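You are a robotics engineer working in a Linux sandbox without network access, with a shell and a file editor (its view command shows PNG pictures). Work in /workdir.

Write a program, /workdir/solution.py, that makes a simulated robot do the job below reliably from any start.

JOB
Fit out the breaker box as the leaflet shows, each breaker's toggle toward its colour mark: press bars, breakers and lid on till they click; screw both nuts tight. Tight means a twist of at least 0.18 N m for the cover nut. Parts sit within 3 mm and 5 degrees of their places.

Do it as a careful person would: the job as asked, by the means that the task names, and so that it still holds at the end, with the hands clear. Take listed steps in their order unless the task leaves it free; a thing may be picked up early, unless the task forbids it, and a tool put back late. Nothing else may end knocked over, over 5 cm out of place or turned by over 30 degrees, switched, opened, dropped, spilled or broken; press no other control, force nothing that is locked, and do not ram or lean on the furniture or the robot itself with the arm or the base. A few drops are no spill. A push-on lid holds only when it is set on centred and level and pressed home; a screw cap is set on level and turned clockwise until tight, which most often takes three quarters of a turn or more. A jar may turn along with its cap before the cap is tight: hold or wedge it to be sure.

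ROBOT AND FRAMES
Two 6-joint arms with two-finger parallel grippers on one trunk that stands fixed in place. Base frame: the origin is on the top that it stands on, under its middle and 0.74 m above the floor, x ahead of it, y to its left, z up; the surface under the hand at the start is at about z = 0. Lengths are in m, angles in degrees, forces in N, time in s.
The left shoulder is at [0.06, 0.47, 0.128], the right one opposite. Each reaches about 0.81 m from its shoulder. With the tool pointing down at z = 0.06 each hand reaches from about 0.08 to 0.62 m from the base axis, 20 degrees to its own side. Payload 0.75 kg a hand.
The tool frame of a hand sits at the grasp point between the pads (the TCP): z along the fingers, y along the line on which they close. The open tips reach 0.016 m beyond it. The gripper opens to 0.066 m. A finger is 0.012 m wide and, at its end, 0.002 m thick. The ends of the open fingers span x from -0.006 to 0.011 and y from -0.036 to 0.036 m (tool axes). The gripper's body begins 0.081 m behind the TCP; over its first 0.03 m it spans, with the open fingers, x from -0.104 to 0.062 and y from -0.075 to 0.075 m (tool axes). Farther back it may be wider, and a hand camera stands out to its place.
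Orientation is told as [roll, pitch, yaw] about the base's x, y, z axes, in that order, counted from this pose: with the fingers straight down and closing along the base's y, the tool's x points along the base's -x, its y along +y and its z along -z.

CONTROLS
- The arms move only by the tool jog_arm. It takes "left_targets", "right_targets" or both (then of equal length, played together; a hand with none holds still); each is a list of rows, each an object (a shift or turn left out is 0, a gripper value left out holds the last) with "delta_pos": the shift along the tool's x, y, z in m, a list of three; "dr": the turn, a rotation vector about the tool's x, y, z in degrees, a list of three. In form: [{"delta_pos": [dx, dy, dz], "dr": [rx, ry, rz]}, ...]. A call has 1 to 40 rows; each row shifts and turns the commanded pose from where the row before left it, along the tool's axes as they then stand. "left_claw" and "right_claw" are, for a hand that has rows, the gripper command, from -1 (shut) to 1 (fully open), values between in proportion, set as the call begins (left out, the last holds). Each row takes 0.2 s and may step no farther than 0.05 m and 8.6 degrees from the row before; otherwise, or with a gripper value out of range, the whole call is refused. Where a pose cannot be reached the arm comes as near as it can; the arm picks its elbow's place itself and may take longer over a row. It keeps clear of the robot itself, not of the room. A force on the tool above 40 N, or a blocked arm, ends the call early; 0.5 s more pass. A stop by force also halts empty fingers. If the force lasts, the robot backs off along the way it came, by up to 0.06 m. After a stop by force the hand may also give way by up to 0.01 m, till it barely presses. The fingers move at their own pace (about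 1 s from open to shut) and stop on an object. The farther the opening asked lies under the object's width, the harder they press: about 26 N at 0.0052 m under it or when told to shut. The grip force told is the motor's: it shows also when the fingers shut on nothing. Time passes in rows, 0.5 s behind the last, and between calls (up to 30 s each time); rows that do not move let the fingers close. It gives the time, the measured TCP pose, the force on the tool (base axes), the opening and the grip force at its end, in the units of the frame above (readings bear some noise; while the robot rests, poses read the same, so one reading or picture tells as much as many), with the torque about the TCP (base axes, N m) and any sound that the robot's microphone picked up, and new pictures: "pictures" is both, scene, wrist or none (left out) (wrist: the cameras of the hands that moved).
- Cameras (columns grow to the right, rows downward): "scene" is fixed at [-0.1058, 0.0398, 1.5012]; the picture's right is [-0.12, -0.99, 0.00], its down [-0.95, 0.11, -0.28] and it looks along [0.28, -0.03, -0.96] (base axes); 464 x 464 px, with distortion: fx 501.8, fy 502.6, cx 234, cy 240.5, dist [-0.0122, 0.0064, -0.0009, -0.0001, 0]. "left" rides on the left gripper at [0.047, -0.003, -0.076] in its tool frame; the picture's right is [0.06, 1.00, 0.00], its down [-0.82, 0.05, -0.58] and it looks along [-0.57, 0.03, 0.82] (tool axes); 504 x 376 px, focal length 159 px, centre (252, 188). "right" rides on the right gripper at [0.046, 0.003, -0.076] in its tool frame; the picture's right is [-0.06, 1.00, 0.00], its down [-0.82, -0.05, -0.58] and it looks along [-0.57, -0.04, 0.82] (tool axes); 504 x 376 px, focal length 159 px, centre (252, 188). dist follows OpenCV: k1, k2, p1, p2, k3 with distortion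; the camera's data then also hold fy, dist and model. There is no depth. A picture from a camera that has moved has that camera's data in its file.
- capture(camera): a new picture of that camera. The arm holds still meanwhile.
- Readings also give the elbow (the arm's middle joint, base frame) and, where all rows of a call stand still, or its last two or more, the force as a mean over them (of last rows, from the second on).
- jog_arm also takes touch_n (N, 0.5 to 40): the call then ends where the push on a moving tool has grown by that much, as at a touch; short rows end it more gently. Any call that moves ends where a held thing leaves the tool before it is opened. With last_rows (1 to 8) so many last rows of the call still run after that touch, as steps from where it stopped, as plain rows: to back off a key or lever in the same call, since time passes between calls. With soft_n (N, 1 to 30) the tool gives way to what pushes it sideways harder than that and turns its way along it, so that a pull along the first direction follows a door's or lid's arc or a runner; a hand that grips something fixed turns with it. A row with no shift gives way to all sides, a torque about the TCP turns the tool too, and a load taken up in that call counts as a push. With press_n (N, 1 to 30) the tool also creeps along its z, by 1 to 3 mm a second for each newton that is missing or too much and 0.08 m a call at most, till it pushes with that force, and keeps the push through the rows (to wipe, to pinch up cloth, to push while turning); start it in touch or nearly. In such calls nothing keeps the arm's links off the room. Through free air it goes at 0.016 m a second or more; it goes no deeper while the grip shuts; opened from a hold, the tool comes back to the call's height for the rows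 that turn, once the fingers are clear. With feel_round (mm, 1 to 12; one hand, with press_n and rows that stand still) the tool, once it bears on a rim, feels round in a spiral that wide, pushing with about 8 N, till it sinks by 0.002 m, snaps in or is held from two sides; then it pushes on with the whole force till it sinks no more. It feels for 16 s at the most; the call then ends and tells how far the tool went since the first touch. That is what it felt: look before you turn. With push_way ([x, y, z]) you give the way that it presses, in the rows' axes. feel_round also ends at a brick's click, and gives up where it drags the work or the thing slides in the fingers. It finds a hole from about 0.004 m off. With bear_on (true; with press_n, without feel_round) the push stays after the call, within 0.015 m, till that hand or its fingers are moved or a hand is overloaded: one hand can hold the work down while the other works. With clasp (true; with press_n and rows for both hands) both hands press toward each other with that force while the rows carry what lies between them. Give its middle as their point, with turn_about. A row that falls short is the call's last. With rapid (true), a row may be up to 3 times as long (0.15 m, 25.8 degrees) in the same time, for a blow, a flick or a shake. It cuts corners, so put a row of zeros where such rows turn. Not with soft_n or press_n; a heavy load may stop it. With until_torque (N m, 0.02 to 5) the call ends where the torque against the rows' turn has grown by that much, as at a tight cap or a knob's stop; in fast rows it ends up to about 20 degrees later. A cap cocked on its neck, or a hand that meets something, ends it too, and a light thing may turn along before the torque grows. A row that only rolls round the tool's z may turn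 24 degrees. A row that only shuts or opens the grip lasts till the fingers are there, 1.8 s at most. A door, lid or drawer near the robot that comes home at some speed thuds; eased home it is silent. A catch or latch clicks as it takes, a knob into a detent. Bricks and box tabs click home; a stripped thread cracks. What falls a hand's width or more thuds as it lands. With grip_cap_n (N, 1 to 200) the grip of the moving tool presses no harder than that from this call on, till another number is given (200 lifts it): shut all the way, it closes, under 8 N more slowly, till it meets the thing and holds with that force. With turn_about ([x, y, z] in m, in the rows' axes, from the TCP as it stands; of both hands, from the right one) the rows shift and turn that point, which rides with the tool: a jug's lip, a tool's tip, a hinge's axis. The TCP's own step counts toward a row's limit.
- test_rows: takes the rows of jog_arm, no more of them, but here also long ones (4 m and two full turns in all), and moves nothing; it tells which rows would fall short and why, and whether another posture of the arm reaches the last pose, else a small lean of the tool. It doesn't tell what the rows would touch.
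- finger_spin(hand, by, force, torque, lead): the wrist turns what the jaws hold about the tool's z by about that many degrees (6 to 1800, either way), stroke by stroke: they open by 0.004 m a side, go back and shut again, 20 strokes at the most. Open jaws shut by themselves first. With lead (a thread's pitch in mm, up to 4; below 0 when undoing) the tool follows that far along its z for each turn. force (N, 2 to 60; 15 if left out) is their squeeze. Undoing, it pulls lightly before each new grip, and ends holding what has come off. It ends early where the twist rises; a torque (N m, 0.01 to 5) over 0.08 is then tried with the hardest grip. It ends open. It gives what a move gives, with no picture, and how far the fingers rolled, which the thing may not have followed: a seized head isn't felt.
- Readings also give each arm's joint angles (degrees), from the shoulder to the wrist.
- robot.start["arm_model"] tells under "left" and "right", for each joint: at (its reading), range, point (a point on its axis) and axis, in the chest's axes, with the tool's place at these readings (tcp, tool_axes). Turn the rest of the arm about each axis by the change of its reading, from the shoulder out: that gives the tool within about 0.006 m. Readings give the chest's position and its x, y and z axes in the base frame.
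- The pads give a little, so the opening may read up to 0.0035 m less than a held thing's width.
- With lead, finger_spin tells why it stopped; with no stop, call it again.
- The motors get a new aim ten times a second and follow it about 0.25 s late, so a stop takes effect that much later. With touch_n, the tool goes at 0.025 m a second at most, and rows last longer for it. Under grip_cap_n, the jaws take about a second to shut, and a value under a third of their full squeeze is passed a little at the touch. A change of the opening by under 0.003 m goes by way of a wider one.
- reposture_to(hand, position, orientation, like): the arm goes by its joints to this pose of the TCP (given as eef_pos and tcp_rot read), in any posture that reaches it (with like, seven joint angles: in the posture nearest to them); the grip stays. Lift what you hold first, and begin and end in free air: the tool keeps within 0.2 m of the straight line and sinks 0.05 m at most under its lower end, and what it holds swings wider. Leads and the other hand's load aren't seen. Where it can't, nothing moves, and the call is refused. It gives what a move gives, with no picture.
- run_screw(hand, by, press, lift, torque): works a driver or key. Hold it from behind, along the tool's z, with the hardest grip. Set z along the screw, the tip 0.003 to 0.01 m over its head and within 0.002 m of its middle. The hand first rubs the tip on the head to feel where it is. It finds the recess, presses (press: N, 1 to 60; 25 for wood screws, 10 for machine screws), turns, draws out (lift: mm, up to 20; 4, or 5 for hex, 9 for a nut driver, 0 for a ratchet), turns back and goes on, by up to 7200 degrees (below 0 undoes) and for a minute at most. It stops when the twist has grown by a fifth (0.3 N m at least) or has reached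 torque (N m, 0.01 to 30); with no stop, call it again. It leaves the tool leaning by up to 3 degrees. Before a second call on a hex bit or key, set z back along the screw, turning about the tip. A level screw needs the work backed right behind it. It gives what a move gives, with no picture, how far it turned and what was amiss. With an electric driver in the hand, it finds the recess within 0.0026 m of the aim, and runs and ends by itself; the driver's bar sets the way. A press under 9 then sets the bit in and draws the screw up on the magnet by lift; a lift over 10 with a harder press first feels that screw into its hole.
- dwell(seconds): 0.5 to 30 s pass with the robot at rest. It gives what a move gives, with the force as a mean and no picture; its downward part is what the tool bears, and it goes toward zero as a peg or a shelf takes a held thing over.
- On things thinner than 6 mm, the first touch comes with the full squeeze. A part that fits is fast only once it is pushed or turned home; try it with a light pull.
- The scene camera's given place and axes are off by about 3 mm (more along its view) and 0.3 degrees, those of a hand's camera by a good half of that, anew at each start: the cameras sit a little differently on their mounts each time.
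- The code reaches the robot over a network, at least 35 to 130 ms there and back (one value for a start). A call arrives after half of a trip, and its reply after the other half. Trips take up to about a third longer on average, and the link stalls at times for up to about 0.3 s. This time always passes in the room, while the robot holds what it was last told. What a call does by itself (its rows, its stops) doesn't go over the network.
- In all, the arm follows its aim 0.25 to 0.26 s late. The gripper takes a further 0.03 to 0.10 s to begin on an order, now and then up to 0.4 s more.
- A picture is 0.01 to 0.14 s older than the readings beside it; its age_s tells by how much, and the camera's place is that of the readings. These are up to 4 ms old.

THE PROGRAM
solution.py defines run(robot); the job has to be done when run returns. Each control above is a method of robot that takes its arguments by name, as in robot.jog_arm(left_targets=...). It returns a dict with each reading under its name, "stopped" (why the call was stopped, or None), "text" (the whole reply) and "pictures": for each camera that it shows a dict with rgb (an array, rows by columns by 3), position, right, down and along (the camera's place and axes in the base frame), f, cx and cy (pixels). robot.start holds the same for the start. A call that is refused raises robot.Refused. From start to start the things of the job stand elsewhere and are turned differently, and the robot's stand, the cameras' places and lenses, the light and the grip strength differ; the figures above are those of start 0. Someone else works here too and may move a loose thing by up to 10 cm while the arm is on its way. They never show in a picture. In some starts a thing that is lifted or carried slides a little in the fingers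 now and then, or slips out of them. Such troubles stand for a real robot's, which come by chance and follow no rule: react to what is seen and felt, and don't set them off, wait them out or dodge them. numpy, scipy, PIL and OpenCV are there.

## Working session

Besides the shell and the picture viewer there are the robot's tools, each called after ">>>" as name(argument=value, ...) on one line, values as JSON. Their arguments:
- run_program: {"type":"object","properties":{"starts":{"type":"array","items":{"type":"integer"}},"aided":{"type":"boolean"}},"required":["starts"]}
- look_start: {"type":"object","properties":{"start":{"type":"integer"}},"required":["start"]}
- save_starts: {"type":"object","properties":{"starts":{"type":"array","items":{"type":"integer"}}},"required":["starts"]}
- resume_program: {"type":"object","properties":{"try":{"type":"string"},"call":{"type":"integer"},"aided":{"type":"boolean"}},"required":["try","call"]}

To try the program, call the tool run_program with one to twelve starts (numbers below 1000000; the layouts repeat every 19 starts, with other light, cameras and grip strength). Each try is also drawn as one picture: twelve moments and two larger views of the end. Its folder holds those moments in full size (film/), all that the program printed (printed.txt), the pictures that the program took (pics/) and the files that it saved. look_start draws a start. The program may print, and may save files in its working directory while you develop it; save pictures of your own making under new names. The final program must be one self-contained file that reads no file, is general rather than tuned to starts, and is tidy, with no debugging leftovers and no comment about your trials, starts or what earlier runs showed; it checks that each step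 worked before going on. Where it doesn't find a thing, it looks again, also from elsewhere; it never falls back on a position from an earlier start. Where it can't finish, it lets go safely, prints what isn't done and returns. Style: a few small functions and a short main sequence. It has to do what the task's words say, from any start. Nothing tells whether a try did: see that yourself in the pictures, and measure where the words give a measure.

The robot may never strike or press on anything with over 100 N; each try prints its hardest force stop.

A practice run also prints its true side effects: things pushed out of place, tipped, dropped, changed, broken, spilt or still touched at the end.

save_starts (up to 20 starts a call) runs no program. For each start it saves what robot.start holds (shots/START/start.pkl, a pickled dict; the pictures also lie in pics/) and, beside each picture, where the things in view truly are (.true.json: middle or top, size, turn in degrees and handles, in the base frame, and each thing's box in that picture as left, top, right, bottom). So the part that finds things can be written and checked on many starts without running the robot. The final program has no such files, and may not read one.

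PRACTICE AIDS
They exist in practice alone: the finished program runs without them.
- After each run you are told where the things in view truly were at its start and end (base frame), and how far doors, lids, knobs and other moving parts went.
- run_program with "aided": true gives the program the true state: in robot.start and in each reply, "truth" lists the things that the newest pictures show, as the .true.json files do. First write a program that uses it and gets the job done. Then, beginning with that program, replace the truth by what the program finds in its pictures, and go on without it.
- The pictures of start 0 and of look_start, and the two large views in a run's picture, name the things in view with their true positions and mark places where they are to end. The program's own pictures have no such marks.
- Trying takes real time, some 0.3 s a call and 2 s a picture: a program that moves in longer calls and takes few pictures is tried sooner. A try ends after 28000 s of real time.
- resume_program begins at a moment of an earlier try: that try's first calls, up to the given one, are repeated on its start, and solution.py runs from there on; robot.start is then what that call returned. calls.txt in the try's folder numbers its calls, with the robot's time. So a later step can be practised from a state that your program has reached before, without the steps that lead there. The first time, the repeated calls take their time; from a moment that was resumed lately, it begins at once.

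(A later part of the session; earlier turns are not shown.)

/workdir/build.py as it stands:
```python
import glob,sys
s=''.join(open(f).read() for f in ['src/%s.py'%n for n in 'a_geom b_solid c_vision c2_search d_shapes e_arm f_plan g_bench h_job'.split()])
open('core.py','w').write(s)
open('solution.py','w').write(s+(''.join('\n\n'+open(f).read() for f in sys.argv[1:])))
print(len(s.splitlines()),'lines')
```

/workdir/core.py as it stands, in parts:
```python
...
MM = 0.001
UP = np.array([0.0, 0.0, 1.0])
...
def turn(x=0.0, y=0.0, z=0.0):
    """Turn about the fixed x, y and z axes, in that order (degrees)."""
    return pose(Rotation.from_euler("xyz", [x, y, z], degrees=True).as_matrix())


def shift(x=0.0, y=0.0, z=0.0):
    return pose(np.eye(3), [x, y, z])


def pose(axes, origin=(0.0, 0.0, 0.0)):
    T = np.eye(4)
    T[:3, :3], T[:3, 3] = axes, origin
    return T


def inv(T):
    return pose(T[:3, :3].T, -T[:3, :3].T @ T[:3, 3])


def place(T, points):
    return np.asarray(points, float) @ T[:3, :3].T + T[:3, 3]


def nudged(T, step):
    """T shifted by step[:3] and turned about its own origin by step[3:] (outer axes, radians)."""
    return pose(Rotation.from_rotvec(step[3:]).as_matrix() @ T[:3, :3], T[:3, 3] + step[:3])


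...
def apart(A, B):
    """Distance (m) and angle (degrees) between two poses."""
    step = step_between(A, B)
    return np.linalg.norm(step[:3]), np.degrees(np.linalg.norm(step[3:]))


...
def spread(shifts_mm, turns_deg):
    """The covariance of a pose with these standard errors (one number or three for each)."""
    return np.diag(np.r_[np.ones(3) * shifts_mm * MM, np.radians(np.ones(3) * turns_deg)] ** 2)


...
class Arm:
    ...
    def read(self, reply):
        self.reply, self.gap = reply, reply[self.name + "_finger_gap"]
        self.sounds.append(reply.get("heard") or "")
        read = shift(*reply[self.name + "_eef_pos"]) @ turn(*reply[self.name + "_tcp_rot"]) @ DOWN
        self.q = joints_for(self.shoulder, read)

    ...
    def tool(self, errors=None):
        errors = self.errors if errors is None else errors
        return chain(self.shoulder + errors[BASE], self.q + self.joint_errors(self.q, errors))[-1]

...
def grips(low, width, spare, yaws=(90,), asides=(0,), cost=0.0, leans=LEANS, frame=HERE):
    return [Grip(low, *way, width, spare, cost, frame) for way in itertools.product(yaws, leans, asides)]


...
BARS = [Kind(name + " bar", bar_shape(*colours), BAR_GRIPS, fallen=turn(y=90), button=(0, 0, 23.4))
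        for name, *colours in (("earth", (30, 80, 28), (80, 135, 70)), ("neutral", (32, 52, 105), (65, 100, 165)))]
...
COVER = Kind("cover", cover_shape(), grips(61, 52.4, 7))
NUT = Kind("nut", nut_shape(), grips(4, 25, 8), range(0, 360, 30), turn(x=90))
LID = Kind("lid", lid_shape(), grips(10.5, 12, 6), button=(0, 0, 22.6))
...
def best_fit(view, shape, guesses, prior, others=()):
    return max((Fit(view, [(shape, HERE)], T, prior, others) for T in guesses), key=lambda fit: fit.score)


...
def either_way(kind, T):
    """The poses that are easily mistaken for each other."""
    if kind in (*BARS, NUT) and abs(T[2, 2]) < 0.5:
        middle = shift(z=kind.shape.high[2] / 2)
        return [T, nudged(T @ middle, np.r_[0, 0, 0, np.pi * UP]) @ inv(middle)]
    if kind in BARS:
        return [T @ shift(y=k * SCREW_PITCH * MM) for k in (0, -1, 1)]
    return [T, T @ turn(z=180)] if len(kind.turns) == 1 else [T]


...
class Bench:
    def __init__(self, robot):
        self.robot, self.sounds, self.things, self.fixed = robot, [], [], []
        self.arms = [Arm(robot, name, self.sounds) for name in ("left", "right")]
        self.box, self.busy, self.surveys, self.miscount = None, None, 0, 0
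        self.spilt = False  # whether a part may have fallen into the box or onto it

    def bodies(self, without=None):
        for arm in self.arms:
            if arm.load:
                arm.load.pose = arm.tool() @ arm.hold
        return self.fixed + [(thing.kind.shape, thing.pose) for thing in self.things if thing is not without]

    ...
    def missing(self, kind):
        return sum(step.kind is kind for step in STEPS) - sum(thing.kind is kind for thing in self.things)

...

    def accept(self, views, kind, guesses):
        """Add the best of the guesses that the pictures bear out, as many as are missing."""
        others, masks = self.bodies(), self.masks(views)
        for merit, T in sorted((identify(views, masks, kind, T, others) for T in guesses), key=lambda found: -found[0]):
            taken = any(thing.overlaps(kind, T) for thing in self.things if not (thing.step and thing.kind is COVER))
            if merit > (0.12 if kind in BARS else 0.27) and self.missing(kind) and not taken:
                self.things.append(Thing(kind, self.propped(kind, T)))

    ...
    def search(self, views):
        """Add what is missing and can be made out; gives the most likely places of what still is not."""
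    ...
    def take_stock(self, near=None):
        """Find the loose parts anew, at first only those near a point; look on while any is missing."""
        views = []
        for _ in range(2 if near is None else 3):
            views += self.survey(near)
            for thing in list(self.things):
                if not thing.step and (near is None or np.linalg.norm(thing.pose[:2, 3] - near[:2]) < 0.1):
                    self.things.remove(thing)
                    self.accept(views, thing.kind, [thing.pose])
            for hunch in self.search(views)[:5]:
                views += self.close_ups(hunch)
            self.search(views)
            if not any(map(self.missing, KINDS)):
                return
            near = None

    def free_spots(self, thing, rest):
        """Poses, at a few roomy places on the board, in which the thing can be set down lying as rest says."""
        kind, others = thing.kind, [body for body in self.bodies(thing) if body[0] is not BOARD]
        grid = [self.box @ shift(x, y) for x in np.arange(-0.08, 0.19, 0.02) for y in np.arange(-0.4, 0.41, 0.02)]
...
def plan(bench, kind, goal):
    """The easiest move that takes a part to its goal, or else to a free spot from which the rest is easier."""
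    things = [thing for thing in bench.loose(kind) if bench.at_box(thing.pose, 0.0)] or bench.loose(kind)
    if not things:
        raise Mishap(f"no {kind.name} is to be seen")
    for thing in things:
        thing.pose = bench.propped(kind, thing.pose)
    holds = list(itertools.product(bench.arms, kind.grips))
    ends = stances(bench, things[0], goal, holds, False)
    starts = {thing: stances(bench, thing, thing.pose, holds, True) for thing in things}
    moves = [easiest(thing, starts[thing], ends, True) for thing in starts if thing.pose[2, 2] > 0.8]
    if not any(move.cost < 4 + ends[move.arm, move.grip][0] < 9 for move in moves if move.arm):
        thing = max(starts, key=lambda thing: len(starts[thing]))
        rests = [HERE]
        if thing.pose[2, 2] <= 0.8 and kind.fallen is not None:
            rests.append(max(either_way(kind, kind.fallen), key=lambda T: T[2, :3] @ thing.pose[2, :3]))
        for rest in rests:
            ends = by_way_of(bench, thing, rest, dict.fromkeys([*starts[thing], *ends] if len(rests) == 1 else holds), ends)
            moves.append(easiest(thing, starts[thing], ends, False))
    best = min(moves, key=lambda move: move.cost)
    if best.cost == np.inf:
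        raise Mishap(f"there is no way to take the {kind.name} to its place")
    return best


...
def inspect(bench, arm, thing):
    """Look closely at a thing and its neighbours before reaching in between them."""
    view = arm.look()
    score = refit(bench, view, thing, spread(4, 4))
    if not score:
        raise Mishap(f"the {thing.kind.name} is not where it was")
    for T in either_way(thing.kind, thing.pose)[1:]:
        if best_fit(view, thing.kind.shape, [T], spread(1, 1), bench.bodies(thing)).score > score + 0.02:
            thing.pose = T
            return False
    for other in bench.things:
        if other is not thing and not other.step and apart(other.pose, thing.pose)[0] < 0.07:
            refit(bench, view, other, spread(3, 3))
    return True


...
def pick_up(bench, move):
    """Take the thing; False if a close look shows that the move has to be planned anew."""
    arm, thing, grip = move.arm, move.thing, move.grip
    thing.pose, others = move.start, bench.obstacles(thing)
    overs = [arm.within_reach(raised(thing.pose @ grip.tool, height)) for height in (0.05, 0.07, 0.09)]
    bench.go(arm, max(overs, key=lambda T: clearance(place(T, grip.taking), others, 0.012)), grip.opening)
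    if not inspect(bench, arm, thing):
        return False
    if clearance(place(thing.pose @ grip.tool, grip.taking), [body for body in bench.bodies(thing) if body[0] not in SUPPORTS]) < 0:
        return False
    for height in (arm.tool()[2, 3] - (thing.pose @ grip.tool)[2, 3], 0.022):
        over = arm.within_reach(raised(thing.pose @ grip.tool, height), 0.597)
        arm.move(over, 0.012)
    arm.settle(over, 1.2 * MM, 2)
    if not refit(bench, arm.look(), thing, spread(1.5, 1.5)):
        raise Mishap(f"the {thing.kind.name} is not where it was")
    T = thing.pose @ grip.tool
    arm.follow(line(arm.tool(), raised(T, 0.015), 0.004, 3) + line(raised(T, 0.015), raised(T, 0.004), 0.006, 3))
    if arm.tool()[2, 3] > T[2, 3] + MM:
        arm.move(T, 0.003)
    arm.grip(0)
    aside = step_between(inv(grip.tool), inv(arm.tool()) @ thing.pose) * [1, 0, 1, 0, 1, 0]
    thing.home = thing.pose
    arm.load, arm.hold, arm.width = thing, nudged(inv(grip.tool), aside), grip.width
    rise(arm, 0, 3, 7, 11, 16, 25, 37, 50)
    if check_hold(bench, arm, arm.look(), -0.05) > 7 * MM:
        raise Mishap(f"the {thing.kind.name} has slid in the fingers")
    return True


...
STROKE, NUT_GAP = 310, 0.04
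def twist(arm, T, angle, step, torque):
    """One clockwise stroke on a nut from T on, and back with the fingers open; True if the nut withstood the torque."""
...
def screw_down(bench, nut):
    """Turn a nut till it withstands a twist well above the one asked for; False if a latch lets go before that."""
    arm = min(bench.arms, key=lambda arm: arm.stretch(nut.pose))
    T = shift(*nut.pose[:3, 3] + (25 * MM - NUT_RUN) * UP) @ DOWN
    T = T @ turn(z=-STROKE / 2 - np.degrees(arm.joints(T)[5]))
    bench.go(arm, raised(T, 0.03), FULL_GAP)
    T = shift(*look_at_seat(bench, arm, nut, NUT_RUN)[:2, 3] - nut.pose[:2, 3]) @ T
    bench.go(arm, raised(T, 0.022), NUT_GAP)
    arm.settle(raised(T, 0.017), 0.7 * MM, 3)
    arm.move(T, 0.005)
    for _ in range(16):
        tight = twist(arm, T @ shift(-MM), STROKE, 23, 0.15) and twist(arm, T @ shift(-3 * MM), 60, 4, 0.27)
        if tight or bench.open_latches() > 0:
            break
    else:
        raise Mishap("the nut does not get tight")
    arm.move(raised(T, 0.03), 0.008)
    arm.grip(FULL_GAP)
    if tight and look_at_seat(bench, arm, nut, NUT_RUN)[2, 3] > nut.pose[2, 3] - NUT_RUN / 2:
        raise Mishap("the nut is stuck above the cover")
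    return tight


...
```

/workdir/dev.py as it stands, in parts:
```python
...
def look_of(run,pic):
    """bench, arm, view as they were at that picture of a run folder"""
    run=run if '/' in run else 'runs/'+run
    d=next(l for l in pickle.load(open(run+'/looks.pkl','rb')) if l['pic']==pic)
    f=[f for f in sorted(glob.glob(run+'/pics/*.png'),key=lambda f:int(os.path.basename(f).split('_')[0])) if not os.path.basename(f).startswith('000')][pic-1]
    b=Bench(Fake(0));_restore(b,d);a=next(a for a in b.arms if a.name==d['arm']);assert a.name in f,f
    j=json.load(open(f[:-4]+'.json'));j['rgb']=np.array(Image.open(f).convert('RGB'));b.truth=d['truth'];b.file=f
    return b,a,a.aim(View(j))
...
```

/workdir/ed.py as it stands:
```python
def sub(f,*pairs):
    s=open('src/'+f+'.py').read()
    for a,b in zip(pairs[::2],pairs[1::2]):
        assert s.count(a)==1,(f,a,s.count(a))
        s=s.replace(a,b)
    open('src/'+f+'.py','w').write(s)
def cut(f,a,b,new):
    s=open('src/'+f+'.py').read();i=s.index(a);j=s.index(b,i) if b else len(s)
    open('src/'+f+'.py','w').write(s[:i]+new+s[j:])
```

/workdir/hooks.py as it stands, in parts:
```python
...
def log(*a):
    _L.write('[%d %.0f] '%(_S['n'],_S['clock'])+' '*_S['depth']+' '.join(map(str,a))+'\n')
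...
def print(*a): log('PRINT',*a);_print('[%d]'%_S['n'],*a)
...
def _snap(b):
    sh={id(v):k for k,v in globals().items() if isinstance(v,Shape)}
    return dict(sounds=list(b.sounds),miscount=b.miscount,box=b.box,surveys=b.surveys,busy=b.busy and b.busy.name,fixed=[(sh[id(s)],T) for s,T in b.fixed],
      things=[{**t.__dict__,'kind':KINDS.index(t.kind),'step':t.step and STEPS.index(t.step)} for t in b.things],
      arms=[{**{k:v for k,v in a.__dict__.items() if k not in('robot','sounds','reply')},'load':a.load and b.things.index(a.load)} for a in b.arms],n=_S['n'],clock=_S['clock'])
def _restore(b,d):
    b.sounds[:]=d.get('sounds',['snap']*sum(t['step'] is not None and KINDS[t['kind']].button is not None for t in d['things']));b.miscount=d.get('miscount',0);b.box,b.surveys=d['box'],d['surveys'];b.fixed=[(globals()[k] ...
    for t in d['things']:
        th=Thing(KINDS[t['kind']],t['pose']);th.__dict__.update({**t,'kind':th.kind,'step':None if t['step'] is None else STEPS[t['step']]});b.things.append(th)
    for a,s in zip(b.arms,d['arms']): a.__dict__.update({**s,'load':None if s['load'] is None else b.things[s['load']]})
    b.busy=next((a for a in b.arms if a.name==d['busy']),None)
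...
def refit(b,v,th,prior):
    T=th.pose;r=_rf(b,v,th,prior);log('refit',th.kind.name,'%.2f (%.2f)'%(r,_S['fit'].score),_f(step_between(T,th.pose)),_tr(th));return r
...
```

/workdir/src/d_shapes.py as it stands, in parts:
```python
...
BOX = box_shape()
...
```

```bash
cd /workdir; rm -f drops.txt; python3 - <<'E'
exec(open('ed.py').read())
sub('g_bench','''    if kind in (*BARS, NUT) and abs(T[2, 2]) < 0.5:
        middle = shift(z=kind.shape.high[2] / 2)
        return [T, nudged(T @ middle, np.r_[0, 0, 0, np.pi * UP]) @ inv(middle)]
''','''    if kind is NUT or (kind in BARS and abs(T[2, 2]) < 0.5):
        return [T, T @ shift(z=kind.shape.high[2]) @ turn(x=180)]
''',
'''        self.spilt = False  # whether a part may have fallen into the box or onto it
''','''        self.spilt = False  # whether a part may have fallen into the box or onto it
        self.phantoms = []  # things that were seen from afar but could not be taken
''',
'''    def accept(self, views, kind, guesses):
        """Add the best of the guesses that the pictures bear out, as many as are missing."""
        others, masks = self.bodies(), self.masks(views)
        for merit, T in sorted((identify(views, masks, kind, T, others) for T in guesses), key=lambda found: -found[0]):
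''','''    def strike_off(self, thing):
        self.things.remove(thing)
        self.phantoms.append(thing)

    def suspicion(self, kind, T):
        """What speaks against a part at T: the wall of the box would run through it, or it was sought there in vain."""
        points = place(inv(self.box) @ T, kind.points)
        beyond = (np.abs(points[points[:, 2] < 9 * MM, :2]) - BOX.high[:2]).max(1)
        in_vain = sum(thing.kind is kind and apart(thing.pose, T)[0] < 0.012 for thing in self.phantoms)
        return 0.25 * ((beyond < -4 * MM).any() and (beyond > 4 * MM).any()) + 0.1 * in_vain

    def accept(self, views, kind, guesses):
        """Add the best of the guesses that the pictures bear out, as many as are missing."""
        others, masks = self.bodies(), self.masks(views)
        found = [identify(views, masks, kind, T, others) for T in guesses]
        for merit, T in sorted(((merit - self.suspicion(kind, T), T) for merit, T in found), key=lambda find: -find[0]):
''',
'''            near = None

''','''            near = None
        self.phantoms.clear()
        self.search(views)

''')
sub('h_job','''    if best.cost == np.inf:
        raise''','''    if best.cost == np.inf:
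        for thing in things:
            bench.strike_off(thing)
        raise''',
'''    if not score:
        raise''','''    if not score:
        bench.strike_off(thing)
        raise''',
'''spread(1.5, 1.5)):
        raise''','''spread(1.5, 1.5)):
        bench.strike_off(thing)
        raise''',
'T @ shift(-MM), STROKE, 23, 0.15) and twist(arm, T @ shift(-3 * MM)','T @ shift(-1.5 * MM), STROKE, 23, 0.15) and twist(arm, T @ shift(-3.5 * MM)')
sub('f_plan','grips(4, 25, 8), range','grips(4, 25, 8) + grips(7.5, 25, 8, leans=(-140, -130, 130, 140)), range')
E
python3 build.py hooks.py
python3 - <<'E'
s=open('/workdir/dev.py').read()
print('spilt' in s)
E
cat > t68.py <<'E'
from dev import *
import re
from multiprocessing import Pool
def one(run):
    pic=0;res=[]
    for l in open(f'{run}/log.txt'):
        m=re.search(r'look pic (\d+)',l)
        if m: pic=int(m.group(1))
        if re.search('refit nut 0\.[2-9]',l):
            b,a,v=look_of(run,pic);th=min((t for t in b.things if t.kind is NUT),key=lambda t:apart(t.pose,a.tool())[0])
            if th.step or th.pose[2,2]<.8: continue
            s=refit(b,v,th,spread(4,4));res.append((run,pic,s,best_fit(v,NUT.shape,either_way(NUT,th.pose)[1:],spread(1,1),b.bodies(th)).score))
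    return res
runs=[r for r in sorted(glob.glob('runs/02[1-4]_*')) if os.path.exists(r+'/looks.pkl')]
with Pool(2) as p: R=sum(p.map(one,runs),[])
print(len(R));
for r in sorted(R,key=lambda r:r[2]-r[3])[:10]: print(r)
E
time python3 t68.py; cat t34.py | head -40; cat r36.sh
```

```text
1602 lines
False
84
('runs/023_start53', 82, np.float32(0.22738354), np.float32(0.17954256))
('runs/023_start35', 118, np.float32(0.36968666), np.float32(0.26163188))
('runs/022_start27', 105, np.float32(0.30724767), np.float32(0.17860904))
('runs/023_start35', 117, np.float32(0.41894275), np.float32(0.27938873))
('runs/024_start42', 216, np.float32(0.34016556), np.float32(0.19665837))
('runs/021_start30', 92, np.float32(0.36975223), np.float32(0.22300255))
('runs/024_start42', 202, np.float32(0.42344293), np.float32(0.26168877))
('runs/024_start38', 222, np.float32(0.40451497), np.float32(0.235792))
('runs/024_start40', 147, np.float32(0.3420468), np.float32(0.16414726))
('runs/023_start53', 136, np.float32(0.2964394), np.float32(0.117676236))
# search on saved surveys; prints merits of true / false guesses
exec(open('dev.py').read())
def load(tag):
    if tag.startswith('015'):
        n=int(tag.split('start')[1]);d=pickle.load(open(f'runs/{tag}/survey.pkl','rb'));b=Bench(Fake(n))
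        views=[asview(v if isinstance(v,dict) else v[-1]) for v in d['views']];fixed_for(b,d['box'])
        sc=asview(d['scene']);floor=raised(b.box,-BOARD_TOP)
        b.fixed[3]=(LEAFLET,best_fit(sc,LEAFLET,[floor@shift(.263,y) for y in np.arange(-.14,.15,.02)],spread((8,12,.1),(.01,.01,2))).pose)
        tr=truth_of(n)
    else:
        L=pickle.load(open(f'runs/{tag}/looks.pkl','rb'));L=[l for l in L if l['pic']>=10 and not l['things']];views=[];tr=[]
        for l in L:
            b,a,v=look_of(tag,l['pic']);views.append(v)
        tr=truth_of(int(tag.split('start')[1])%19)
    c=[t for t in tr if t['name']=='busbar comb'][0]['centre'];off=b.box[:3,3]-[c[0]-.195,c[1],.009]
    return b,views,[dict(t,centre=t['centre']+off) for t in tr if t['name'] in NAMES]
def nearest(tr,kind,T):
    c=place(T,[0,0,kind.shape.high[2]/2]);return min([np.linalg.norm(c-t['centre']) for t in tr if NAMES[t['name']] is kind]+[9])
if __name__=='__main__':
  idf=identify
  for tag in sys.argv[1:]:
    t0=time.time();b,views,tr=load(tag);rec=collections.defaultdict(list)
    def identify(views,masks,kind,guess,others):
        m,T=idf(views,masks,kind,guess,others);rec[kind.name].append((m,nearest(tr,kind,T),T));return m,T
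    b.search(views);o=[]
    for k,r in rec.items():
        good=sorted({round(m,2) for m,d,T in r if d<.005});bad=max([(round(m,2),round(d*1e3),*(T[:2,3]*1e3).round()) for m,d,T in r if d>=.005],default=(0,))
        o.append('%s %s%s'%(k[:5],good and good[0],' BAD%s'%(tuple(map(float,bad)),) if bad[0]>.05 else ''))
    print(tag,len(views),'%.0fs'%(time.time()-t0),'; '.join(o).replace('np.float64',''),'MISSING',[k.name for k in KINDS if b.missing(k)],'WRONG',[(t.kind.name,round(nearest(tr,t.kind,t.pose)*1e3)) for t in b.things if nearest(tr,t.kind,t.pose)>.005],flush=True)
export OMP_NUM_THREADS=1 OPENBLAS_NUM_THREADS=1; (python3 $1 017_start0 015_start2 015_start3 015_start4 015_start5 015_start7 019_start24 019_start36 018_start19 021_start25 021_start29 > o1.txt 2>&1 & python3 $1 017_start1 015_start9 015_start12 015_start13 015_start17 015_start18 019_start28 019_start31 018_start21 021_start20 021_start30 > o2.txt 2>&1; wait); cat o1.txt o2.txt/workdir/t68.py:9: SyntaxWarning: invalid escape sequence '\.'
  if re.search('refit nut 0\.[2-9]',l):

real	0m13.082s
user	0m23.995s
sys	0m0.249s
```

```bash
cd /workdir; sed -i 's/^def _restore(b,d):/def _restore(b,d):\n    b.spilt=d.get("spilt",False)/; s/return dict(sounds=list(b.sounds),/return dict(spilt=b.spilt,sounds=list(b.sounds),/' hooks.py; python3 build.py hooks.py; timeout 575 sh r36.sh t34.py | sed 's/np.float32//g' | cut -c1-260
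```

```text
1602 lines
```

```bash
cd /workdir; sleep 45; cat o1.txt o2.txt | sed 's/np.float32//g' | cut -c1-300; pgrep -af t34
```

```text
017_start0 24 76s cover 0.76 BAD(0.5299999713897705, 36.0, 301.0, 363.0); comb 0.51; yello 0.51; red b 0.5; blue  0.5; main  0.63; lid 0.41 BAD(0.17000000178813934, 27.0, 406.0, 179.0); earth 0.34; neutr 0.29; nut 0.49 BAD(0.23, 537.0, 383.0, 299.0) MISSING [] WRONG []
015_start2 12 61s cover 0.69 BAD(0.4399999976158142, 36.0, 326.0, 441.0); comb 0.62; yello 0.48 BAD(0.15000000596046448, 76.0, 375.0, -189.0); red b 0.46; blue  0.39; main  []; lid 0.45 BAD(0.27000001072883606, 40.0, 335.0, 239.0); earth 0.2; neutr 0.23; nut 0.48 MISSING ['main block'] WRONG []
015_start3 12 60s cover 0.76 BAD(0.25, 83.0, 286.0, 449.0); comb 0.65; yello 0.48; red b 0.46; blue  0.4 BAD(0.14000000059604645, 69.0, 372.0, -189.0); main  0.58; lid 0.52 BAD(0.23999999463558197, 48.0, 422.0, 237.0); earth 0.36 BAD(0.07000000029802322, 306.0, 503.0, 62.0); neutr [] BAD(0.150000005
015_start4 12 57s cover 0.63 BAD(0.2800000011920929, 69.0, 425.0, 523.0); comb 0.55; yello 0.44; red b 0.5; blue  0.46; main  0.56; lid 0.53 BAD(0.36000001430511475, 71.0, 243.0, 246.0); earth 0.29 BAD(0.05999999865889549, 273.0, 455.0, 67.0); neutr 0.2; nut 0.43 BAD(0.18000000715255737, 614.0, 377.
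015_start5 12 49s cover 0.69 BAD(0.46000000834465027, 53.0, 480.0, 454.0); comb 0.59; yello 0.46; red b 0.49; blue  0.48; main  0.5; lid 0.48 BAD(0.3199999928474426, 25.0, 300.0, 288.0); earth 0.29; neutr 0.24; nut 0.43 MISSING [] WRONG []
015_start7 12 54s cover 0.75 BAD(0.25, 30.0, 286.0, 452.0); comb 0.6; yello 0.46 BAD(0.15000000596046448, 76.0, 377.0, -188.0); red b 0.45; blue  0.4; main  [] BAD(0.46000000834465027, 7.0, 275.0, -450.0); lid [] BAD(0.4399999976158142, 6.0, 478.0, 269.0); earth 0.27 BAD(0.05999999865889549, 118.0, 
019_start24 24 70s cover 0.74 BAD(0.30000001192092896, 67.0, 490.0, 456.0); comb 0.5; yello 0.51; red b 0.43; blue  0.5; main  0.49; lid 0.42 BAD(0.18000000715255737, 87.0, 234.0, 288.0); earth 0.29; neutr 0.26; nut 0.52 MISSING [] WRONG []
019_start36 24 83s cover 0.76 BAD(0.3199999928474426, 59.0, 416.0, 570.0); comb 0.65; yello 0.51; red b 0.54; blue  0.52 BAD(0.07000000029802322, 69.0, 381.0, -111.0); main  0.56 BAD(0.3100000023841858, 29.0, 281.0, -427.0); lid 0.42 BAD(0.2199999988079071, 92.0, 285.0, 296.0); earth 0.51; neutr 0.2
017_start1 24 77s cover 0.87 BAD(0.23999999463558197, 113.0, 351.0, 222.0); comb 0.63; yello 0.49 BAD(0.5, 6.0, 436.0, -417.0); red b [] BAD(0.5099999904632568, 5.0, 438.0, -358.0); blue  0.41 BAD(0.46000000834465027, 8.0, 289.0, -474.0); main  [] BAD(0.5, 10.0, 321.0, -625.0); lid 0.41 BAD(0.189999
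015_start9 12 63s cover 0.76 BAD(0.1899999976158142, 120.0, 330.0, 485.0); comb 0.53; yello 0.39 BAD(0.1599999964237213, 94.0, 433.0, -276.0); red b 0.38; blue  0.49; main  []; lid 0.54; earth 0.27 BAD(0.18000000715255737, 57.0, 461.0, 35.0); neutr [] BAD(0.27000001072883606, 5.0, 352.0, -210.0); nu
015_start12 12 63s cover 0.82 BAD(0.5099999904632568, 32.0, 365.0, 499.0); comb 0.63; yello 0.5 BAD(0.5299999713897705, 6.0, 441.0, -312.0); red b 0.47 BAD(0.44999998807907104, 6.0, 441.0, -253.0); blue  [] BAD(0.5099999904632568, 6.0, 442.0, -192.0); main  []; lid 0.6 BAD(0.46000000834465027, 20.0,
015_start13 12 56s cover 0.73 BAD(0.23999999463558197, 118.0, 326.0, 389.0); comb 0.6; yello 0.42; red b 0.51; blue  0.39; main  0.43 BAD(0.06, 26.0, 472.0, -399.0); lid 0.59 BAD(0.33000001311302185, 33.0, 431.0, 277.0); earth [] BAD(0.25999999046325684, 5.0, 423.0, 146.0); neutr 0.27; nut 0.49 MISS
015_start17 12 70s cover 0.69 BAD(0.25, 73.0, 428.0, 431.0); comb 0.61; yello 0.43; red b 0.42; blue  0.44; main  0.57; lid 0.53 BAD(0.4000000059604645, 57.0, 383.0, 343.0); earth [] BAD(0.46000000834465027, 7.0, 575.0, -189.0); neutr 0.25; nut 0.26 BAD(0.49000000953674316, 6.0, 242.0, 274.0) MISSIN
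015_start18 12 56s cover 0.68 BAD(0.3100000023841858, 86.0, 390.0, 464.0); comb 0.67; yello 0.51 BAD(0.10999999940395355, 69.0, 367.0, -190.0); red b 0.44; blue  0.41; main  [] BAD(0.6000000238418579, 6.0, 401.0, -437.0); lid 0.5 BAD(0.1899999976158142, 41.0, 334.0, 237.0); earth 0.33 BAD(0.05999999
019_start28 24 72s cover 0.76 BAD(0.46000000834465027, 35.0, 302.0, 371.0); comb 0.54; yello 0.47; red b 0.38; blue  0.47; main  0.52; lid 0.38 BAD(0.20999999344348907, 86.0, 233.0, 184.0); earth 0.35; neutr 0.3; nut 0.4 BAD(0.4, 6.0, 385.0, -88.0) MISSING [] WRONG []
019_start31 24 66s cover 0.75; comb 0.67; yello 0.57 BAD(0.5299999713897705, 7.0, 437.0, -317.0); red b 0.57 BAD(0.49000000953674316, 6.0, 439.0, -257.0); blue  0.58 BAD(0.5199999809265137, 10.0, 290.0, -375.0); main  [] BAD(0.6200000047683716, 10.0, 521.0, -351.0); lid 0.49 BAD(0.25, 40.0, 319.0, 2
```

```bash
cd /workdir; cat o1.txt o2.txt | sed 's/np.float32//g' | sed -e 's/ cover .* nut / nut /' | cut -c1-250
```

```text
017_start0 24 76s nut 0.49 BAD(0.23, 537.0, 383.0, 299.0) MISSING [] WRONG []
015_start2 12 61s nut 0.48 MISSING ['main block'] WRONG []
015_start3 12 60s nut 0.52 BAD(0.46000000834465027, 6.0, 525.0, 225.0) MISSING [] WRONG [('nut', 6)]
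015_start4 12 57s nut 0.43 BAD(0.18000000715255737, 614.0, 377.0, -434.0) MISSING [] WRONG []
015_start5 12 49s nut 0.43 MISSING [] WRONG []
015_start7 12 54s nut 0.51 BAD(0.47999998927116394, 6.0, 589.0, -256.0) MISSING [] WRONG [('main block', 8), ('lid', 7), ('nut', 6)]
019_start24 24 70s nut 0.52 MISSING [] WRONG []
019_start36 24 83s nut 0.48 BAD(0.05999999865889549, 233.0, 319.0, -437.0) MISSING [] WRONG []
017_start1 24 77s nut 0.53 BAD(0.4099999964237213, 6.0, 464.0, -258.0) MISSING [] WRONG [('yellow breaker', 6), ('red breaker', 5), ('red breaker', 5), ('blue breaker', 8), ('main block', 10)]
015_start9 12 63s nut 0.48 BAD(0.14000000059604645, 351.0, 175.0, -364.0) MISSING ['main block'] WRONG []
015_start12 12 63s nut [] BAD(0.550000011920929, 6.0, 522.0, -93.0) MISSING ['main block'] WRONG [('nut', 6)]
015_start13 12 56s nut 0.49 MISSING ['red breaker'] WRONG []
015_start17 12 70s nut 0.26 BAD(0.49000000953674316, 6.0, 242.0, 274.0) MISSING ['nut'] WRONG [('earth bar', 7)]
015_start18 12 56s nut 0.48 MISSING [] WRONG [('main block', 6)]
019_start28 24 72s nut 0.4 BAD(0.4, 6.0, 385.0, -88.0) MISSING [] WRONG []
019_start31 24 66s nut [] BAD(0.4699999988079071, 6.0, 535.0, -184.0) MISSING [] WRONG [('yellow breaker', 7), ('red breaker', 5), ('blue breaker', 9), ('main block', 9), ('earth bar', 5), ('neutral bar', 5)]
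```

```bash
cd /workdir
ls drops.txt resume.txt; python3 build.py hooks.py; python3 t31.py 0 2 7 17 2>&1 | tail -8 | cut -c1-250
```

```text
1602 lines
0 ear:r5/1.9 neu:l10/2.0 mai:r15/1.1 blu:r15/1.4 red:r15/1.4 yel:r15/1.4 yel:r15/1.4 blu:r10/1.4 red:r10/1.3 yel:r10/1.3 com:r20/3.3 cov:l10/1.4 nut:r25/2.2 nut:r0/1.2 lid:l10/0.5 13s []
2 ear:r20/3.8 neu:l10/2.1 mai:r25/1.5 blu:r20/1.9 red:r15/1.7 yel:r15/1.5 yel:r10/1.4 blu:r10/1.3 red:r10/1.3 yel:r10/1.2 com:l25/5.3 cov:l5/1.2 nut:l0/1.2 nut:r0/1.2 lid:l5/0.4 11s []
7 ear:r15/2.3 neu:l15/2.9 mai:r25/1.5 blu:r20/1.9 red:r15/1.7 yel:r15/1.5 yel:r10/1.4 blu:r10/1.3 red:r10/1.3 yel:r10/1.2 com:l25/5.3 cov:l5/1.2 nut:l10/1.4 nut:r10/1.3 lid:l5/0.4 11s []
17 ear:r105/28.1(via 0.42 -0.31) ear:r50/17.9(via 0.46 0.08) ear:l5/2.0 neu:l0/1.9 mai:r75/9.2(via 0.51 -0.06) mai:l40/7.1(via 0.28 0.40) mai:l0/0.1 blu:r30/3.0 red:r25/2.5 yel:r20/2.1 yel:r20/1.8 blu:r15/1.6 red:r15/1.5 yel:r10/1.4 com:l20/3.5 cov:lls: cannot access 'drops.txt': No such file or directory
ls: cannot access 'resume.txt': No such file or directory
```

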